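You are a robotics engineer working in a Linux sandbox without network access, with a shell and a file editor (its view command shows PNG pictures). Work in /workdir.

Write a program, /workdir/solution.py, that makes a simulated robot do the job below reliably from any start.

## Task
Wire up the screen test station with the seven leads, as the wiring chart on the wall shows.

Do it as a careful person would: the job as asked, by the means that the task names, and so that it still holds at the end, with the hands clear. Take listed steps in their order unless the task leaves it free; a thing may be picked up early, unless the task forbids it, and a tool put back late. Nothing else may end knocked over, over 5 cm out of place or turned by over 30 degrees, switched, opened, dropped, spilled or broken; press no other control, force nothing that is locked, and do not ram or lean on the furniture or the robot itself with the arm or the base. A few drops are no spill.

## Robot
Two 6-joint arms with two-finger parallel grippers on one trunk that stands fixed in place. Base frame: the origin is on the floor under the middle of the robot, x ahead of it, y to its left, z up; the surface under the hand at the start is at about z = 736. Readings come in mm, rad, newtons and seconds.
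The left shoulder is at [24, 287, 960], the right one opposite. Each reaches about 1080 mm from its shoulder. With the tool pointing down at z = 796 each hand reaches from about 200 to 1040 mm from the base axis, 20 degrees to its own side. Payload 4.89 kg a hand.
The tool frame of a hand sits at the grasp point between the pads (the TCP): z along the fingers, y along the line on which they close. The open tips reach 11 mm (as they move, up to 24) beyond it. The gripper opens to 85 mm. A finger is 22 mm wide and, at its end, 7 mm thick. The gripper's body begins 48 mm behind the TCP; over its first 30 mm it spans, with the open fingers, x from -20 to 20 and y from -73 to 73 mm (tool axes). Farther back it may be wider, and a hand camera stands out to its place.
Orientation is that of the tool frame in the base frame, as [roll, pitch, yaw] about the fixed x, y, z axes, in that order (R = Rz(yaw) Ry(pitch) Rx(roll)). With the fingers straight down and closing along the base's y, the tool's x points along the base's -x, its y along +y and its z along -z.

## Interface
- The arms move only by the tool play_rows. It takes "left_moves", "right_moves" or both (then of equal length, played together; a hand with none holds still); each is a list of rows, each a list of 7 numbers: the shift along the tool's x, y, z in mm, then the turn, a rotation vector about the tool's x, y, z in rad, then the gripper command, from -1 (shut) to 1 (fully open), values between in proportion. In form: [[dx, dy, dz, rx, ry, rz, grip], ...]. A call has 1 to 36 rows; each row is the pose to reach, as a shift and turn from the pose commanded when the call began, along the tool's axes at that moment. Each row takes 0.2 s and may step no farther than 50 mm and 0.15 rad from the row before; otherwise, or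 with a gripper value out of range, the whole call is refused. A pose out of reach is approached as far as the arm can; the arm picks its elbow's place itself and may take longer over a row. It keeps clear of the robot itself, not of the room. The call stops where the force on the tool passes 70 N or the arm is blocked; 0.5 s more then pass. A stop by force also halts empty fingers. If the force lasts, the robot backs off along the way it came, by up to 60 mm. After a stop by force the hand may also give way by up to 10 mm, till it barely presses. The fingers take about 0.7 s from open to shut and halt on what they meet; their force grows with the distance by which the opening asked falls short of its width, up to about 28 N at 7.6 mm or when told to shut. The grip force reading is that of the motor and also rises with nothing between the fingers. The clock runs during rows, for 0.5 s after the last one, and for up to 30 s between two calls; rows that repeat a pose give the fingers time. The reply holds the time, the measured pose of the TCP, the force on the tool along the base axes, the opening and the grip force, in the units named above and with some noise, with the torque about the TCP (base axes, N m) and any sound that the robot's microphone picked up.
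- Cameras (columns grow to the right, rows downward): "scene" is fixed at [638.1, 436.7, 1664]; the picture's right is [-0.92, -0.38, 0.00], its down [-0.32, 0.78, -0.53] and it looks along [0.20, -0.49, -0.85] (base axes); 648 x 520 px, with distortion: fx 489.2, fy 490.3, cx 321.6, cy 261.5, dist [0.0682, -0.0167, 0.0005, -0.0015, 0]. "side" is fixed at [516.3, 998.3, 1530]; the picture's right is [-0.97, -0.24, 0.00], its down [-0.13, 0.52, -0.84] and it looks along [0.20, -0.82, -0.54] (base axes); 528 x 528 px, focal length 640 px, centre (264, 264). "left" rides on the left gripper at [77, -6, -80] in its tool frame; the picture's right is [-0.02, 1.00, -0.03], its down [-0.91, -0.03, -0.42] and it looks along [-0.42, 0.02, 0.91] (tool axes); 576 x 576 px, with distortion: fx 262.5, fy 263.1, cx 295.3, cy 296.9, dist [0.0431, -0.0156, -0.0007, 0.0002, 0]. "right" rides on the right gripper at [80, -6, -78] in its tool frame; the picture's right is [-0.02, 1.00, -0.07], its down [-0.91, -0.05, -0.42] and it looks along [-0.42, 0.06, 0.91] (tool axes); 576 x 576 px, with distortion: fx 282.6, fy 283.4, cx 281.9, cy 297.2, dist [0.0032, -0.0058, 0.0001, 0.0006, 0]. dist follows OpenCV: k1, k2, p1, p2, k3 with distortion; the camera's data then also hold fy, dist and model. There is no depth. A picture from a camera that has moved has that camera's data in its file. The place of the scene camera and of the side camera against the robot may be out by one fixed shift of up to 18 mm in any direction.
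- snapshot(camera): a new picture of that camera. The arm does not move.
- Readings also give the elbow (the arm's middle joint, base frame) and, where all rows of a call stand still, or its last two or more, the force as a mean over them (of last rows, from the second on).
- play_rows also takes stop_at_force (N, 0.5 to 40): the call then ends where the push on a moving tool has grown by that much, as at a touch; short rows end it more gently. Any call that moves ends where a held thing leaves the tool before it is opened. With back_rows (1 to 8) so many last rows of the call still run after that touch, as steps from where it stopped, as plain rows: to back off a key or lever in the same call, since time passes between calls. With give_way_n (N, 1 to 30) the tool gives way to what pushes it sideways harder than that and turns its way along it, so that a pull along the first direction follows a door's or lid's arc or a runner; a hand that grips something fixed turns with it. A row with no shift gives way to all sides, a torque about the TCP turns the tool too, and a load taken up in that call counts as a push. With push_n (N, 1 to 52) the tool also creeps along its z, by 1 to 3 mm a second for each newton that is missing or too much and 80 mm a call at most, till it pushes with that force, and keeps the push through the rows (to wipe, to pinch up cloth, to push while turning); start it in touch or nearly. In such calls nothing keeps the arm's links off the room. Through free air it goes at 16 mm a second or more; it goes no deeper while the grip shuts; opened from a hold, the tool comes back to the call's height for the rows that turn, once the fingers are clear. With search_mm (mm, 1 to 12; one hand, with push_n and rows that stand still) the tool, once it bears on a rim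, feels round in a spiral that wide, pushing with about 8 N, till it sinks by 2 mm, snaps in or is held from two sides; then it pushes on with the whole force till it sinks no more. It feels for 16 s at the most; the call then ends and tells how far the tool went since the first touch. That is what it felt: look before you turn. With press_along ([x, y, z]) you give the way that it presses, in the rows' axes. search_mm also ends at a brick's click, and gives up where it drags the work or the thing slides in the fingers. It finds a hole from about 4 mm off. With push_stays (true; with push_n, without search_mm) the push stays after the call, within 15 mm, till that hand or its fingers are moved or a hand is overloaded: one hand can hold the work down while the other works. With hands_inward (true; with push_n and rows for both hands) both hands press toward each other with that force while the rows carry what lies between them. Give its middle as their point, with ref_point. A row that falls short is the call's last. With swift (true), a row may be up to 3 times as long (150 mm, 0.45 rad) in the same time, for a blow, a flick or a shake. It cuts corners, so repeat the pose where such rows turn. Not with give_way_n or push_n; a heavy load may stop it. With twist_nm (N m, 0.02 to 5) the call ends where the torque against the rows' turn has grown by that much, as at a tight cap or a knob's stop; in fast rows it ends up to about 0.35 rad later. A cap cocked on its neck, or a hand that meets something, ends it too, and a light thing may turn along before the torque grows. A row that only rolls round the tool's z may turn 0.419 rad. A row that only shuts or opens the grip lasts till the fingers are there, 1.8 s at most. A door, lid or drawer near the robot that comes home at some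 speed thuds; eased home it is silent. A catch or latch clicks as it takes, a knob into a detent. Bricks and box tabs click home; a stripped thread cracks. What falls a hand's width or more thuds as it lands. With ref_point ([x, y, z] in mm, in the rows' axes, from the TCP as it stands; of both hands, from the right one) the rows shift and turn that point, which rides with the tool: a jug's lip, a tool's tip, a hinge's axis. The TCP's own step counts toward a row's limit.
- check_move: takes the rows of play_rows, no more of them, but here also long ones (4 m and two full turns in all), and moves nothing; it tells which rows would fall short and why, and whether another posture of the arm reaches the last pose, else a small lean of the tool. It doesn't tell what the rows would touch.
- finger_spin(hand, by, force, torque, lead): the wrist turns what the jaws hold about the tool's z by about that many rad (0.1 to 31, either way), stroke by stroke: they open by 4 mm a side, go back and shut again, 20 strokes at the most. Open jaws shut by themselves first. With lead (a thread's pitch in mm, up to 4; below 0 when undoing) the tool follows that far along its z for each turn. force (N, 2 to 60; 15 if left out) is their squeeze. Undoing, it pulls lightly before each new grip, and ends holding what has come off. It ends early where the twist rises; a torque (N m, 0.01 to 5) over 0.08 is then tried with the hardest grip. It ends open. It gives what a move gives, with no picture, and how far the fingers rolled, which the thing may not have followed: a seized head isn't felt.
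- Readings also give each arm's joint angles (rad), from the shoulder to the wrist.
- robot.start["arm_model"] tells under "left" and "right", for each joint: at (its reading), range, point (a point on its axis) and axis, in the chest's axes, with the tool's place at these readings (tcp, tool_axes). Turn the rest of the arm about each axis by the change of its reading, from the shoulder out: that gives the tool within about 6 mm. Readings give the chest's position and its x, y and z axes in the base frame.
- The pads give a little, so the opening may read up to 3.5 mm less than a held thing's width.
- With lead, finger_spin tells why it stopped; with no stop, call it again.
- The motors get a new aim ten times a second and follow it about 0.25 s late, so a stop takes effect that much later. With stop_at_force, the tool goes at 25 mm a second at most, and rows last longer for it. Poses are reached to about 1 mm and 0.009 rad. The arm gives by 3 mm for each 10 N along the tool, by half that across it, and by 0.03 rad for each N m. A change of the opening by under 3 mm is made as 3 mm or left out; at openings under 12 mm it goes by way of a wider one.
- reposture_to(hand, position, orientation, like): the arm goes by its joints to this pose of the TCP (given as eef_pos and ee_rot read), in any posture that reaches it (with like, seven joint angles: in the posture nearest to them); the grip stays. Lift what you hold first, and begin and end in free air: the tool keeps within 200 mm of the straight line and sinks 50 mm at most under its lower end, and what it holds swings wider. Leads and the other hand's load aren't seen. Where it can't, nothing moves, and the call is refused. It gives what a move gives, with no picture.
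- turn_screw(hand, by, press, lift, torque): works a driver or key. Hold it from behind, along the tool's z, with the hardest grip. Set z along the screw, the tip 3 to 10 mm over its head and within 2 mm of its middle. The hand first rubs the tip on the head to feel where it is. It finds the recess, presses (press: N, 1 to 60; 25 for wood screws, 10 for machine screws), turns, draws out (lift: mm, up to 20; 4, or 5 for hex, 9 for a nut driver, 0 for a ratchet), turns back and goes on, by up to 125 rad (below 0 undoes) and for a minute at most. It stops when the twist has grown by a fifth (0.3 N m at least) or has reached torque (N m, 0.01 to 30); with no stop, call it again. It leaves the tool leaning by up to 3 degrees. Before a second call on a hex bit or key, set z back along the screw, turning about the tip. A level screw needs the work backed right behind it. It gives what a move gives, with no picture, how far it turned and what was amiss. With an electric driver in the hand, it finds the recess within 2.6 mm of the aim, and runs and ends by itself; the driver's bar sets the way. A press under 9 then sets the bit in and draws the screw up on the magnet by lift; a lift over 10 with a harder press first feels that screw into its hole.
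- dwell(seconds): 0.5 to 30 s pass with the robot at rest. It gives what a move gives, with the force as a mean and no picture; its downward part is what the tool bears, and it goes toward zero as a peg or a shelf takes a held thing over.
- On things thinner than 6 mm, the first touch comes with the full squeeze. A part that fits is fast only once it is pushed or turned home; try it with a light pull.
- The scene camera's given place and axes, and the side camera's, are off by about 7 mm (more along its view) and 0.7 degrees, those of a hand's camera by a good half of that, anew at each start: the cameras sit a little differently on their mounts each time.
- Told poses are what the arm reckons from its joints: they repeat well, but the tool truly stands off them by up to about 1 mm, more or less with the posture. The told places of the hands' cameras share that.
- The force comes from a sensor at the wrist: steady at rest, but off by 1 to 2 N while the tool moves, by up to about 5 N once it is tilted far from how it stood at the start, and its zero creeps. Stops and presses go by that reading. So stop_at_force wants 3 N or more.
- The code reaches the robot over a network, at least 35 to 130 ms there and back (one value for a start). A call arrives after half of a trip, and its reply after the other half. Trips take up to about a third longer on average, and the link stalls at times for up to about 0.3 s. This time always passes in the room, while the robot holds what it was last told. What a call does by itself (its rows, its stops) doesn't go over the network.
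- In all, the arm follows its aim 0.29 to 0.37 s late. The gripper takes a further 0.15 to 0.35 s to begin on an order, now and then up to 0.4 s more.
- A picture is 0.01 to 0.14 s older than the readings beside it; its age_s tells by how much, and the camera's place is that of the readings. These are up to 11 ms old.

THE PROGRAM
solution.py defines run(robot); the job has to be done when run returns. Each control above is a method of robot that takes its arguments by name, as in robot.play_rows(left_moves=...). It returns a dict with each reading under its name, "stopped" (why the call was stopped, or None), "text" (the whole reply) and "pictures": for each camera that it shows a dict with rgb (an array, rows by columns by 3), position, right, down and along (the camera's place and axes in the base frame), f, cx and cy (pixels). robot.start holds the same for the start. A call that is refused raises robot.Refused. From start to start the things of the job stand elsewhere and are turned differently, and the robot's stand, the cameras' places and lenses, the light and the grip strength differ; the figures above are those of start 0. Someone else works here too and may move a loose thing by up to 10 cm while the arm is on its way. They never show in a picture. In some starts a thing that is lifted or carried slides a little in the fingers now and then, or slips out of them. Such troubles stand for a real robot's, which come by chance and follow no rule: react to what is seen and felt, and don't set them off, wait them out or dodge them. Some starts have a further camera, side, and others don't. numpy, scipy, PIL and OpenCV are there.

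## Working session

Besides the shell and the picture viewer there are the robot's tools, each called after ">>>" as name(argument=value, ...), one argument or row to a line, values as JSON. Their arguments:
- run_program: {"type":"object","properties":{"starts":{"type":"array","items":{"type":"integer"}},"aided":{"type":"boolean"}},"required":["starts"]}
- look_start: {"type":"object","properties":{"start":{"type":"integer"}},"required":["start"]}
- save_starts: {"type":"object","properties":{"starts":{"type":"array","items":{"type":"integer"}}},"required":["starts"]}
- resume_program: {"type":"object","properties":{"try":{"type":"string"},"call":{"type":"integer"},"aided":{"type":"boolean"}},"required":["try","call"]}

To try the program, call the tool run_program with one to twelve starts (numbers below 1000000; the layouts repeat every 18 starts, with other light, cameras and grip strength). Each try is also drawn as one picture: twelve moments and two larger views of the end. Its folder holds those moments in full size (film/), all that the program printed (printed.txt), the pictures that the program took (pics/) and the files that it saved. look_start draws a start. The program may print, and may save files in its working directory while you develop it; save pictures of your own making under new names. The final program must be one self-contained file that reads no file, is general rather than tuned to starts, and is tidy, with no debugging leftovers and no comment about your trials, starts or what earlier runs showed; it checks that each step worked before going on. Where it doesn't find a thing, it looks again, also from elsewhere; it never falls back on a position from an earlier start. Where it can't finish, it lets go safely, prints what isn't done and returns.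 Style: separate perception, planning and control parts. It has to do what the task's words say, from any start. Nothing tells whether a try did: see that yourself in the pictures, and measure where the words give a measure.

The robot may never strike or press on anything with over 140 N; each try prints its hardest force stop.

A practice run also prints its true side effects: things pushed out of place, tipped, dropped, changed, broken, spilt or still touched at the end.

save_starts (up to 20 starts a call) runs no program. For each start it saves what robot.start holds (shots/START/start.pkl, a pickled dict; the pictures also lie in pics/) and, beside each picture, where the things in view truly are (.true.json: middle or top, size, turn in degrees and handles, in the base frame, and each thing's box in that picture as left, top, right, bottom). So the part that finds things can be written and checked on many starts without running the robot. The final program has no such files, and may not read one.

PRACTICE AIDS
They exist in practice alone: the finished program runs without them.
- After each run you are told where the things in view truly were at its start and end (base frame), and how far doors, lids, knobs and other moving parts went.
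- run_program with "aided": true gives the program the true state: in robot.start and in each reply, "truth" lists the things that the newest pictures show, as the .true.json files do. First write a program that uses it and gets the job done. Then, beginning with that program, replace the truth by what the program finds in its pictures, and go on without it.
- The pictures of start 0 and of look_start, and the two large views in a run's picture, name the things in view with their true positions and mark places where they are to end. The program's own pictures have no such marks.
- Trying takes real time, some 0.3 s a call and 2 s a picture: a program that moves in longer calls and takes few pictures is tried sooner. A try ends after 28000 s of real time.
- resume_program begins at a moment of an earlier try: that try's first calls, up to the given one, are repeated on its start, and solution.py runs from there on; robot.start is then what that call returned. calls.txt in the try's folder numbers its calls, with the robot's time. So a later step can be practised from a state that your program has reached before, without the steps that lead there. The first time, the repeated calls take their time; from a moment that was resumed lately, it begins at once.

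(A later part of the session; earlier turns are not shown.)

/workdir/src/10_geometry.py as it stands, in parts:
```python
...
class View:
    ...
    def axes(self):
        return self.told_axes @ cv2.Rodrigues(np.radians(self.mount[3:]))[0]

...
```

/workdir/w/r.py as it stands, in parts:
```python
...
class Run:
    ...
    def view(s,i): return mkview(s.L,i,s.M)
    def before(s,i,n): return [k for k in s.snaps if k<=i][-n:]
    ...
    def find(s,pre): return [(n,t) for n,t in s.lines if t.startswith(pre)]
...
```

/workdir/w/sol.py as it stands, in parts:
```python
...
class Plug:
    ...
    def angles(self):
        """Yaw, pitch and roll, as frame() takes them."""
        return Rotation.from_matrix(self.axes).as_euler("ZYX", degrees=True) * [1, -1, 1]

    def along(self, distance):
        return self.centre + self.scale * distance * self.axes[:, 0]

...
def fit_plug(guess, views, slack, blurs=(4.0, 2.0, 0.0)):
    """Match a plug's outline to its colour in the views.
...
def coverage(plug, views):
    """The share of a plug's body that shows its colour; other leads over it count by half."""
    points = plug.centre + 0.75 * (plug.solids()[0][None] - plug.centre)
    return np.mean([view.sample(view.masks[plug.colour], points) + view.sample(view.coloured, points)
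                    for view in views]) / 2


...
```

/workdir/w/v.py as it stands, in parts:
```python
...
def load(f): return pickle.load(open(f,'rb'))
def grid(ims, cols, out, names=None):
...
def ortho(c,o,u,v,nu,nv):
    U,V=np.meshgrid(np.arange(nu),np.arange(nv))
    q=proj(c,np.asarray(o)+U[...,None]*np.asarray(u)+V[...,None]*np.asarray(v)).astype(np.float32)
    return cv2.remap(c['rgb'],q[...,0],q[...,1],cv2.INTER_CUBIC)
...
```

```bash
cd /workdir; cat > w/t9.py <<'E'
from v import *
ims=[];names=[]
for s in range(18):
    st=load(f'shots/{s}/start.pkl'); c=st['pictures']['scene']
    T=json.load(open(f'shots/{s}/pics/000_scene.true.json'))
    zs=[t['middle'][2] for t in (T if isinstance(T,list) else T['things']) if 'plug' in t.get('name','')]
    z=np.median(zs)-5.5
    o=ortho(c,[1150,0,z],[0,-3,0],[-3,0,0],300,330).astype(float); o=np.ascontiguousarray(np.clip((o-np.median(o))*2.2+140,0,255).astype(np.uint8))
    for y in (500,600,700): cv2.line(o,(y//3,0),(y//3,330),(255,0,0),1) if y==600 else [cv2.circle(o,(y//3,k),1,(255,0,0)) for k in range(17,330,33)]
    ims.append(o); names.append(f"{s} {st['right_eef_pos'][1]}")
grid(ims,6,'w/o.png',names)
E
python3 w/t9.py
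```

```text
Traceback (most recent call last):
  File "/workdir/w/t9.py", line 6, in <module>
    zs=[t['middle'][2] for t in (T if isinstance(T,list) else T['things']) if 'plug' in t.get('name','')]
        ~^^^^^^^^^^
KeyError: 'middle'
```

View /workdir/w/o.png

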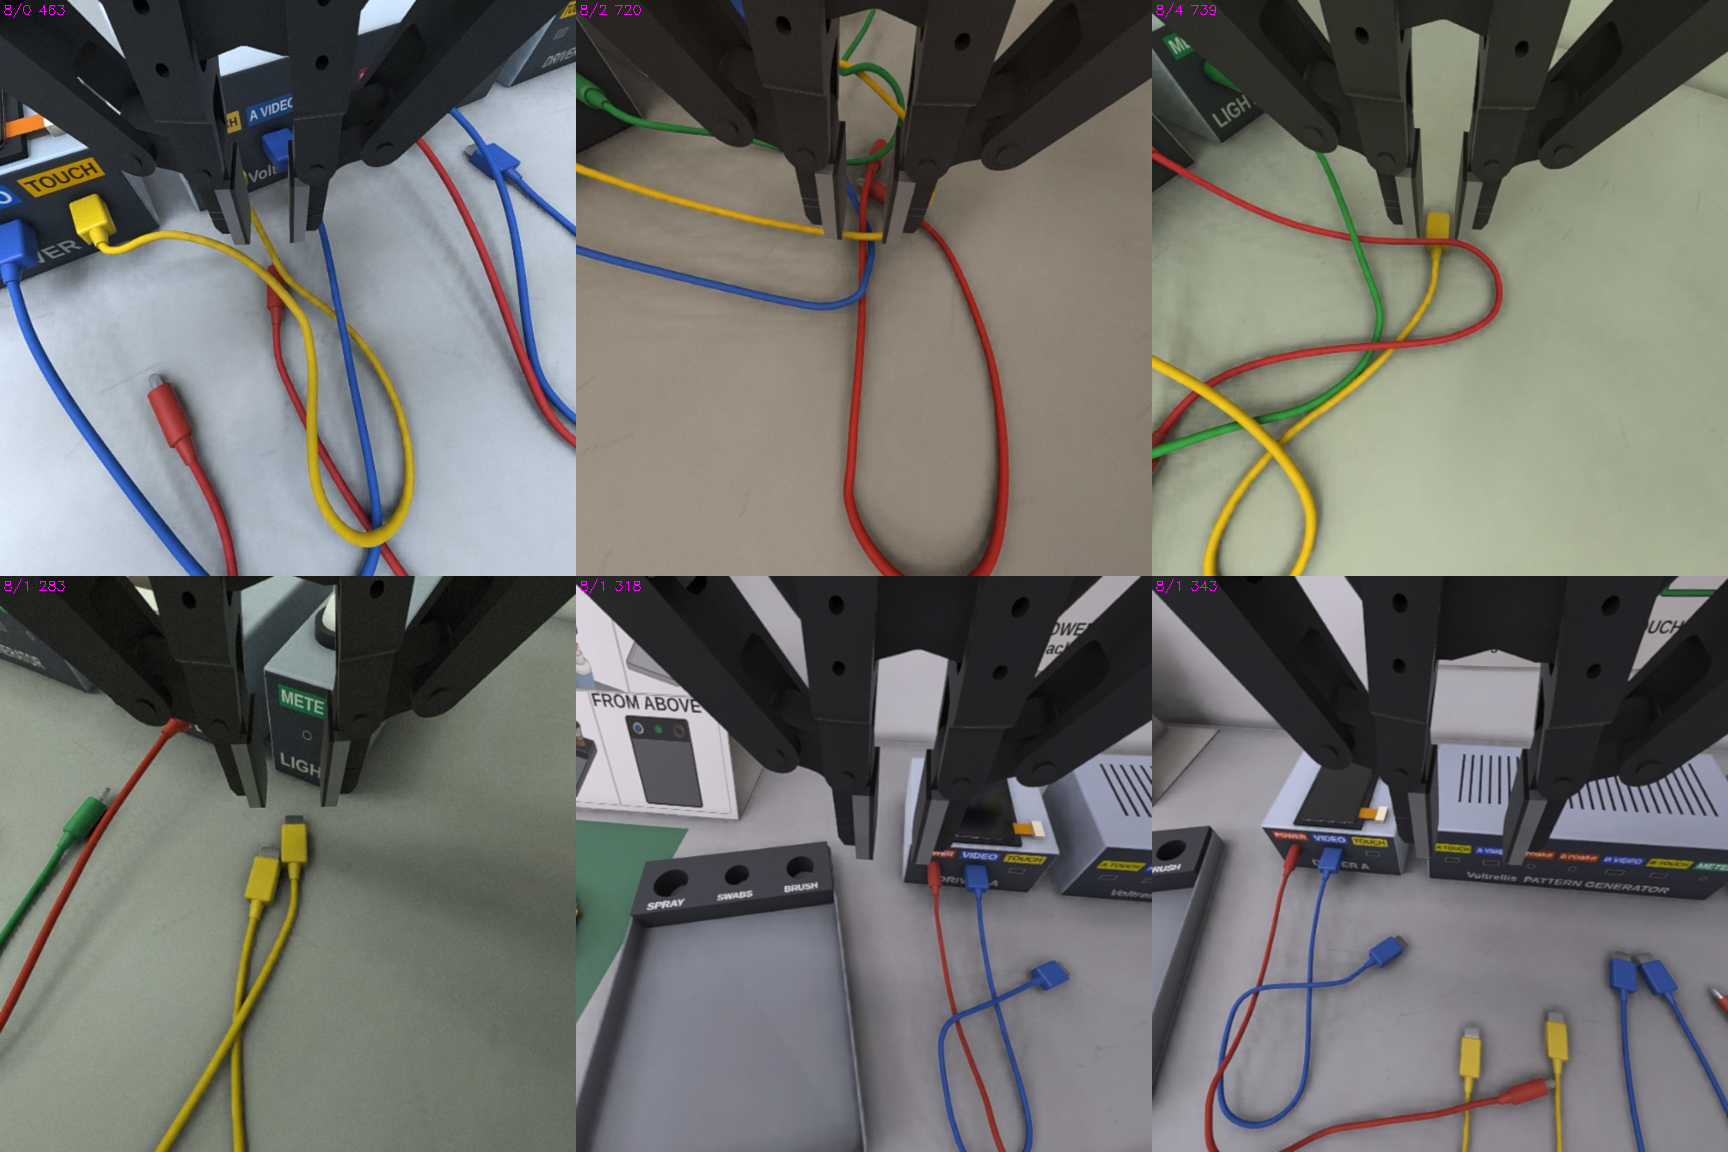

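```bash
cd /workdir; head -c 300 shots/0/pics/000_scene.true.json; python3 - <<'E'
s=open('w/t9.py').read()
import re
s=re.sub(r"    T=json.*\n.*\n.*\n","    z=742\n",s)
open('w/t9.py','w').write(s)
E
rm w/o.png; python3 w/t9.py; head -12 runs/008_start2/debug.txt | cut -c1-200; sed -n 1,8p runs/008_start2/calls.txt | cut -c1-200
```

```text
{"time_s": 0.0, "things": [{"name": "blue video lead", "centre": [684.0, 284.0, 739.0], "corners": [[599.0, 283.0, 738.0], [780.0, 256.0, 742.0], [789.0, 281.0, 742.0], [610.0, 320.0, 738.0]], "top_z": 742.0, "box": [280, 430, 381, 510]}, {"name": "blue plug", "centre": [809.0, 279.0, 742.0], "size"[10 11s] pattern generator 0.89 Panel(name='pattern generator', middle=array([828.,  44., 778.]), yaw=0.0, scale=1.0)
[10 11s] driver A 0.95 Panel(name='driver A', middle=array([828., 284., 781.]), yaw=0.0, scale=1.0)
[31 37s] calib 83 rms 0.42 0.22 [-1.3  2.  -2.4 -0.3  0.1 -0.3] 0.969 [(array([826.6, 284.6, 787.9]), 0.17), (array([825.4,  44.8, 787.8]), -0.28)]
[31 37s] sightings [8, 9, 11, 13, 11, 9, 8, 6, 3, 2]
[38 46s] pattern generator 0.54 Panel(name='pattern generator', middle=array([832.,  52., 781.]), yaw=0.0, scale=1.0)
[38 46s] driver B 0.98 Panel(name='driver B', middle=array([ 828., -188.,  784.]), yaw=0.0, scale=1.0)
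[38 46s] light meter 0.89 Panel(name='light meter', middle=array([ 824., -304.,  787.]), yaw=0.0, scale=1.0)
[59 72s] calib 84 rms 0.45 0.17 [-5.2  0.1 -1.9  0.3 -0.  -0. ] 0.97 [(array([825.5,  45.7, 786.5]), -0.42), (array([ 823.7, -194.3,  786.9]), -0.68), (array([ 823.4, -309.7,  786.6]), -0.68)]
[59 72s] sightings [2, 3, 3, 7, 8, 9, 10, 12, 11, 10, 5]
[72 94s] red [(array([-182.5, -169.9]), 0.94), (array([-156.9, -120.6]), 0.94), (array([-23.3, 205.2]), 0.9), (array([ -1.4, 151. ]), 0.89)] [[100, 4, 100, 100], [5, 88, 100, 100], [100, 100, 100, 2],
[72 94s] yellow [(array([-129.5, -377.6]), 0.96), (array([-184.4,   25.4]), 0.95), (array([-104.1, -264.5]), 0.95), (array([-100.5,   31.8]), 0.94)] [[100, 100, 5, 100], [100, 100, 100, 2], [3, 100, 1
[72 94s] green [(array([ -52.7, -114.9]), 0.92), (array([ -50.5, -160.9]), 0.91)] [[2, 2], [2, 2]]
1 0.1 s snapshot
2 0.3 s snapshot
3 2.4 s play_rows
4 4.8 s play_rows
5 7.0 s play_rows
6 7.1 s snapshot
7 8.9 s play_rows
8 9.1 s snapshot
```

View /workdir/w/o.png

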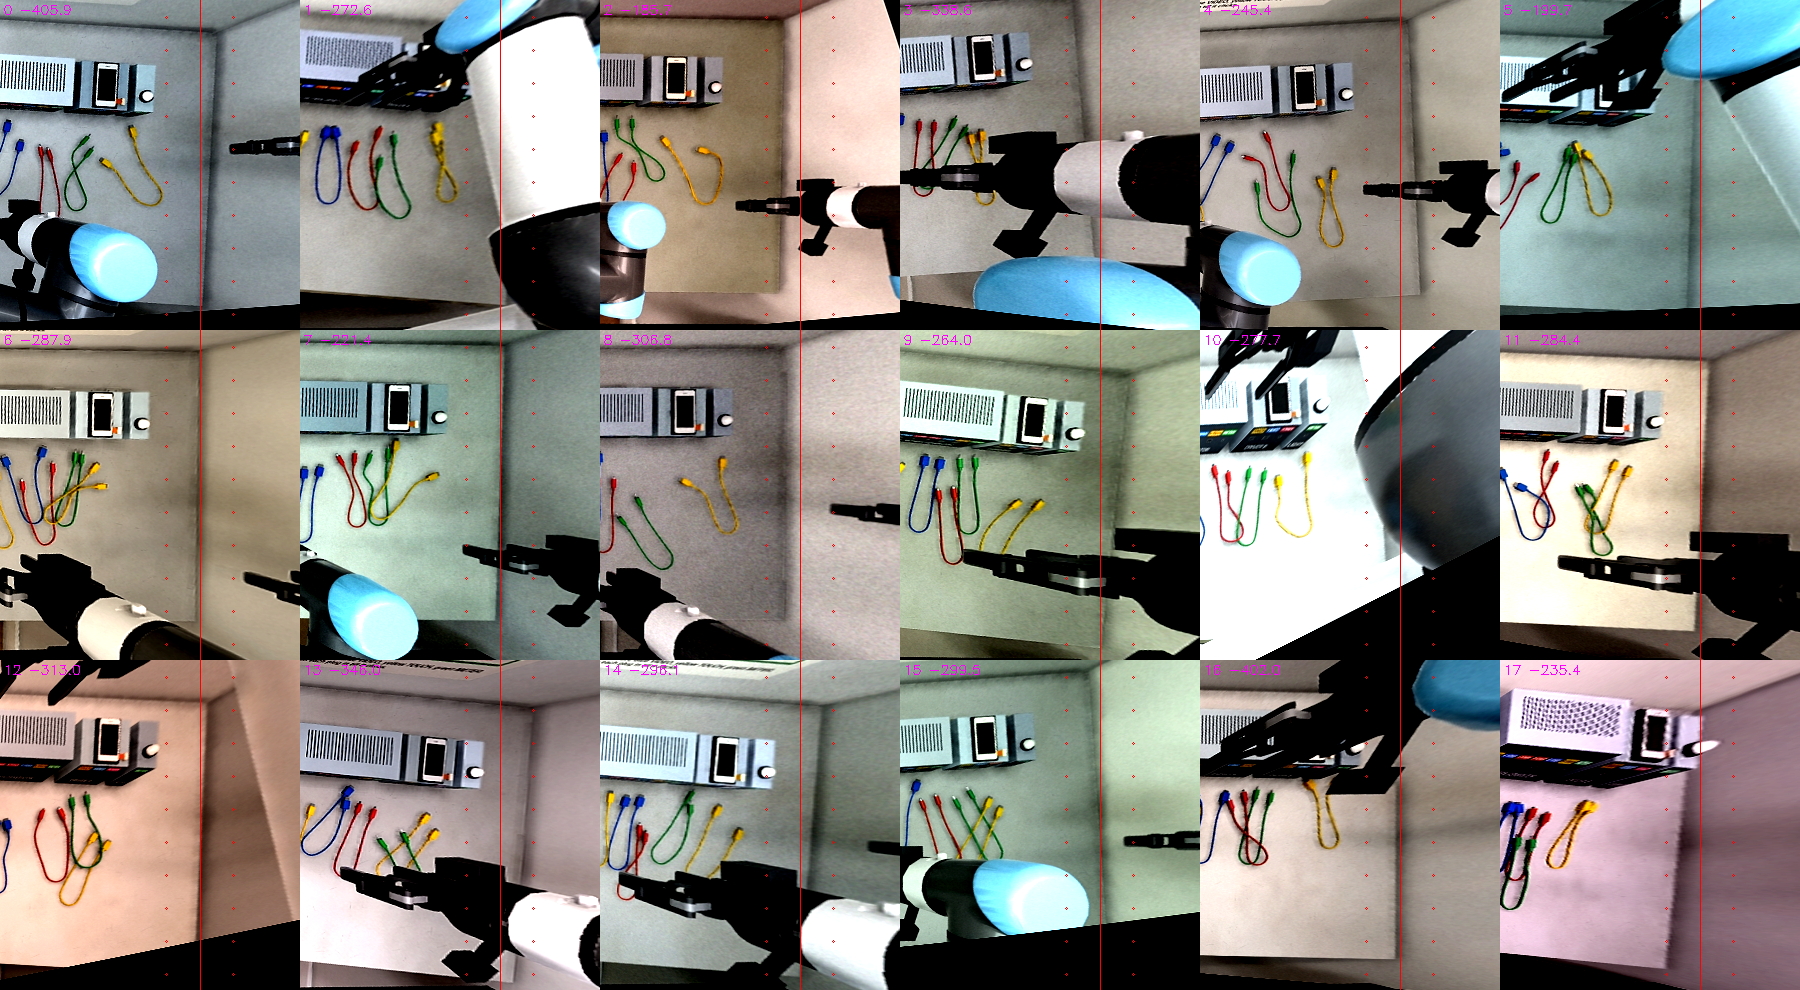

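```bash
cd /workdir; cat > w/t9.py <<'E'
from r import *
import time
for d in ('8/0','8/1','8/2','8/4'):
    R=Run(d); st=R.st; n=R.find('survey')[-1][0]
    V=[R.view(k) for k in R.before(n,6)]; t=time.time(); o=[]
    for s in st.sockets:
        seat=st.seat(s); vs=sorted(V,key=lambda v:np.linalg.norm(v.position-seat.centre))[:2]
        p=fit_plug(seat,vs,[6,1.5,.3,1,3,10,1e-3],(2.,0.))
        o.append('%s %.1f %.0f c%.2f q%.2f'%(s.lead[0][0],(seat.along(13.5)-p.along(13.5))@seat.axes[:,0],p.angles[0]-st.yaw,coverage(p,vs),p.quality))
    print(d,' | '.join(o),round(time.time()-t,1))
E
python3 w/t9.py; python3 w/r.py p 8/2 775 787
```

```text
8/0 r -37.0 3 c0.42 q0.31 | b -1.3 6 c1.00 q0.74 | y 0.2 -1 c1.00 q0.78 | y -1.0 4 c1.00 q0.72 | b -34.7 15 c0.11 q0.26 | r -35.7 9 c0.34 q0.20 | r 0.9 3 c1.00 q0.86 | b 0.6 6 c1.00 q0.88 | y -0.1 2 c1.00 q0.73 | g -35.1 16 c0.12 q0.22 | y -1.0 -0 c1.00 q0.75 | b -1.0 -2 c1.00 q0.83 | r -0.8 -1 c1.00 q0.84 | g -1.3 2 c1.00 q0.89 1.2
8/1 r -0.0 2 c1.00 q0.94 | b -0.8 1 c1.00 q0.92 | y -35.0 -7 c0.49 q0.22 | y -29.8 -25 c0.59 q0.27 | b -34.0 -5 c0.52 q0.36 | r -21.9 -49 c0.44 q0.18 | r 0.6 2 c1.00 q0.89 | b -0.4 1 c1.00 q0.90 | y -0.2 3 c1.00 q0.78 | g 0.3 -1 c1.00 q0.82 | y 0.3 -4 c1.00 q0.81 | b -0.5 0 c1.00 q0.86 | r -0.4 -1 c1.00 q0.88 | g -1.0 2 c1.00 q0.92 1.3
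8/2 r -1.2 1 c1.00 q0.88 | b -1.3 2 c1.00 q0.95 | y -0.7 1 c1.00 q0.77 | y -0.9 3 c1.00 q0.65 | b -0.4 -1 c0.92 q0.90 | r 0.5 -1 c1.00 q0.85 | r -29.4 15 c0.49 q0.22 | b 3.1 10 c1.00 q0.94 | y -0.0 1 c0.78 q0.71 | g 0.1 -1 c1.00 q0.88 | y -0.9 1 c1.00 q0.77 | b 4.0 -17 c1.00 q0.96 | r -33.3 -7 c0.20 q0.19 | g -1.0 2 c0.91 q0.93 1.0
8/4 r -1.9 1 c1.00 q0.88 | b -1.0 3 c1.00 q0.89 | y -0.4 1 c1.00 q0.72 | y -0.7 -1 c1.00 q0.81 | b -1.2 -0 c1.00 q0.85 | r 0.3 -3 c1.00 q0.82 | r -32.7 3 c0.42 q0.22 | b -0.4 -2 c1.00 q0.89 | y -30.3 36 c0.41 q0.29 | g 0.9 -0 c1.00 q0.89 | y -0.3 -2 c1.00 q0.80 | b -0.8 -1 c1.00 q0.94 | r -0.1 -1 c1.00 q0.92 | g -0.6 1 c1.00 q0.92 0.9
```

View /workdir/w/o.png

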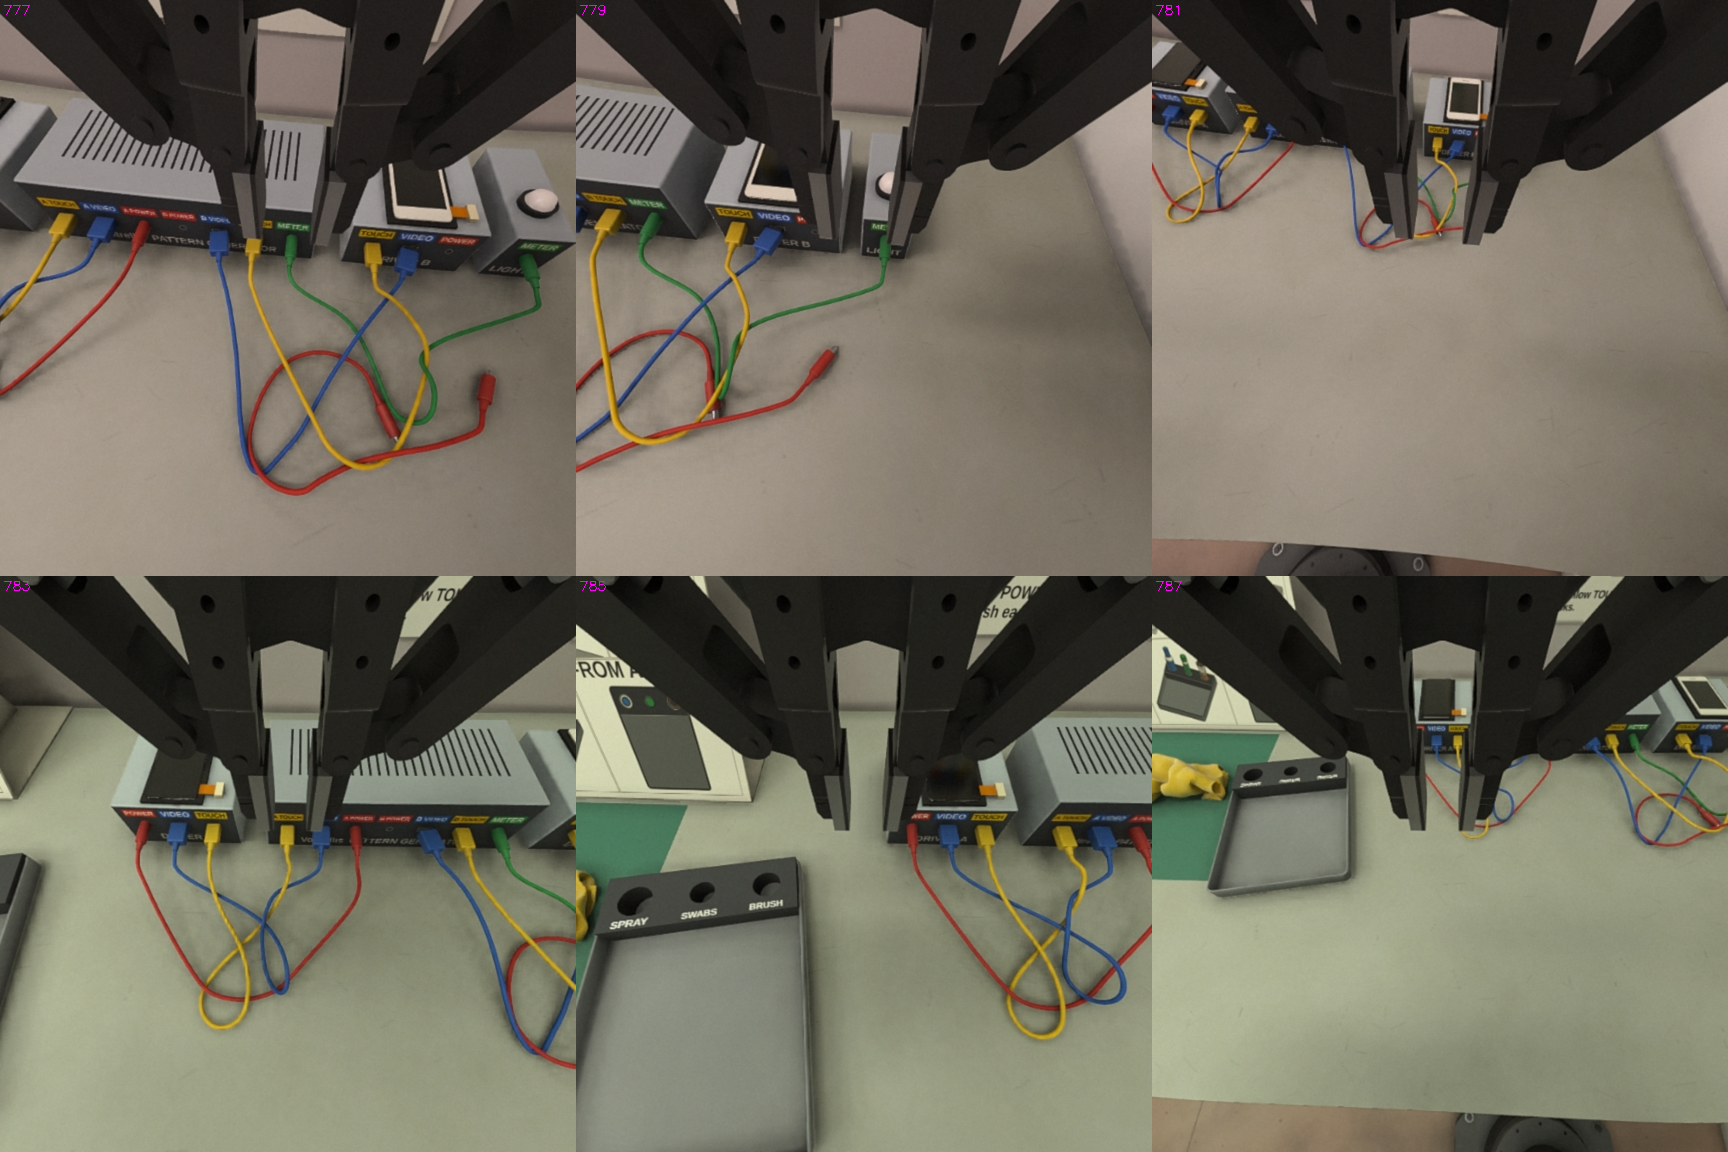

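```bash
cd /workdir; cat > w/t9.py <<'E'
from r import *
import time
for d in ('8/2',):
    R=Run(d); st=R.st
    print([(i,n,l) for i,(n,kw,r) in enumerate(R.L) for l in r['text'].splitlines() if 'heard' in l and l!='heard: snap'])
    for n,_ in R.find('survey')[4:]:
        V=[R.view(k) for k in R.before(n,6)]; t=time.time(); o=[]
        for s in st.sockets[6:]:
            seat=st.seat(s); vs=sorted(V,key=lambda v:np.linalg.norm(v.position-seat.centre))[:2]
            p=fit_plug(seat,vs,[6,1.5,.3,1,3,10,1e-3],(2.,0.))
            o.append('%s %4.1f %3.0f'%(s.lead[0][0],(seat.along(13.5)-p.along(13.5))@seat.axes[:,0],p.angles[0]-st.yaw) if p.quality>.5 else ' '*10)
        print(n,' | '.join(o))
E
python3 w/t9.py;  awk -F'[][ ]' '$2>=264 && $2<=277 || $2>=305 && $2<=317' runs/008_start2/debug.txt | cut -c1-130; grep -c "left the tool" runs/008*/debug.txt
```

```text
[]
251            |            |            | g -0.5   0 |            |            |            | g -0.9   1
291            | b -0.7   1 |            | g -0.3  -0 |            |            |            | g -1.3   1
331            | b -0.6   1 |            | g -0.1  -0 |            | b  0.2   0 |            | g -0.8   1
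373            | b -0.1   1 | y  0.1  -0 | g  0.0  -0 |            | b  0.1  -2 |            | g -1.1   1
413            | b -0.4   1 | y -0.0  -1 | g -0.0  -1 | y -0.9   0 | b  0.3  -2 |            | g -0.9   1
434            | b -0.4   1 | y -0.1   0 | g  0.1  -1 | y -0.9   0 | b  0.4  -3 |            | g -0.8  -0
474            | b -0.5   1 | y -0.2   0 | g -0.1  -1 | y -1.0   0 | b  0.2  -3 |            | g -1.2   1
514            | b -0.3   1 | y -0.2   0 | g  0.0  -1 | y -0.9   0 | b  0.2  -3 |            | g -1.1   1
559            | b -0.4   1 | y -0.1   1 | g  0.2  -1 | y -0.7   0 | b  0.5  -3 |            | g -0.9   0
586            | b -0.5   1 | y -0.0   1 | g -0.2  -1 | y -1.1   0 | b  0.1  -3 |            | g -1.2   1
611            | b -0.5   2 | y -0.3   1 | g  0.1  -0 | y -0.6   1 | b  0.7  -5 |            | g -0.8   0
651            | b -0.3   2 | y  0.1   1 | g -0.4  -1 | y -0.9   1 | b  0.5  -5 |            | g -0.9   1
672            | b -0.5   2 | y  0.1   0 | g -0.5  -1 | y -1.3   1 | b  0.1  -5 |            | g -1.3   1
712            | b -0.4   2 | y -0.0   1 | g  0.1  -1 | y -1.0   1 | b  0.5  -5 |            | g -0.9   0
739            | b  2.3  12 | y -1.1   3 | g -0.1  -0 | y -2.0  -0 | b  4.1 -16 |            | g -0.8  -0
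760            | b  2.8  10 | y -0.2   1 | g -0.0  -1 | y -1.0   1 | b  4.0 -14 |            | g -1.1   1
787            | b  3.1  10 | y -0.0   1 | g  0.1  -1 | y -0.9   1 | b  4.0 -17 |            | g -1.0   2
[265 418s] inhand [-0.2  0.4  0. ] 0.91 [-0.5  0.1  0.1] 0.91 18.7
[266 419s]    push [-12.9  -0.    0.2] [0. 0. 0.] 18.7 False
[267 420s]    push [-11.9  -0.1   0.1] [-0.3 -0.6  0.5] 18.7 False
[268 421s]    push [-9.5 -0.3  0. ] [-0.5 -0.3  0.6] 18.7 False
[269 422s]    push [-9.1 -0.  -0.4] [-0.4 -0.  -0.9] 18.7 False
[270 423s]    push [-7.5 -0.  -0.5] [-2.1  0.6 -1.2] 18.7 False
[271 424s]    push [-7.1  0.  -0.6] [-3.4 -0.4 -0.6] 18.7 False
[272 425s]    push [-5.7 -0.2 -0.6] [-6.1 -0.1  0.9] 18.7 False
[273 426s]    push [-4.8  0.1 -0.7] [-7.8 -1.1 -0.2] 18.7 False
[274 427s]    push [-3.5  0.2 -0.3] [-8.5 -2.  -0.9] 18.7 False
[275 428s]    push [-2.   0.4 -0.6] [-8.6 -1.8 -1.1] 18.7 False
[276 429s]    >> None [-9.2 -1.2 -2.8] ['heard: snap']
[276 429s]    push [-0.5  0.3 -0.5] [-8.9 -2.1 -1.7] 18.7 True
[277 430s]    rest [-0.5  0.2 -0.6] [-1.2 -0.5 -3.2]
[305 482s] inhand [-0.4 -0.1  0.1] 0.89 [-0.4  0.3  0.1] 0.88 18.7
[306 484s]    push [-12.6   0.    0.4] [0. 0. 0.] 18.7 False
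[307 485s]    push [-11.5   0.5   0.4] [-0.   0.5 -0.1] 18.7 False
[308 486s]    push [-10.3  -0.1   0.4] [-0.1  0.2 -0.2] 18.7 False
[309 486s]    push [-8.9  0.5 -0.6] [-0.8  0.1 -1.4] 18.7 False
[310 488s]    push [-8.  -0.1 -0.4] [-1.5  1.3 -2.5] 18.7 False
[311 489s]    push [-6.8 -0.1 -0.6] [-4.5  1.1 -1.9] 18.7 False
[312 490s]    push [-6.4 -0.1 -0.7] [-6.4  0.8 -1.5] 18.7 False
[313 491s]    push [-5.2 -0.1 -0.7] [-8.8  0.1 -1.4] 18.7 False
[314 492s]    push [-4.5 -0.2 -0.7] [-11.4  -0.9  -0.7] 18.7 False
[315 492s]    push [-1.8  0.3 -0.7] [-9.5 -0.  -1.9] 18.7 False
[316 494s]    >> None [-11.1   0.   -2.4] ['heard: snap']
[316 494s]    push [-1.4  0.2 -0.7] [-10.6  -0.5  -1.5] 18.7 True
[317 494s]    rest [-1.3  0.3 -0.7] [-1.3  0.3 -3.4]
runs/008_start0/debug.txt:0
runs/008_start1/debug.txt:0
runs/008_start2/debug.txt:1
runs/008_start4/debug.txt:0
```

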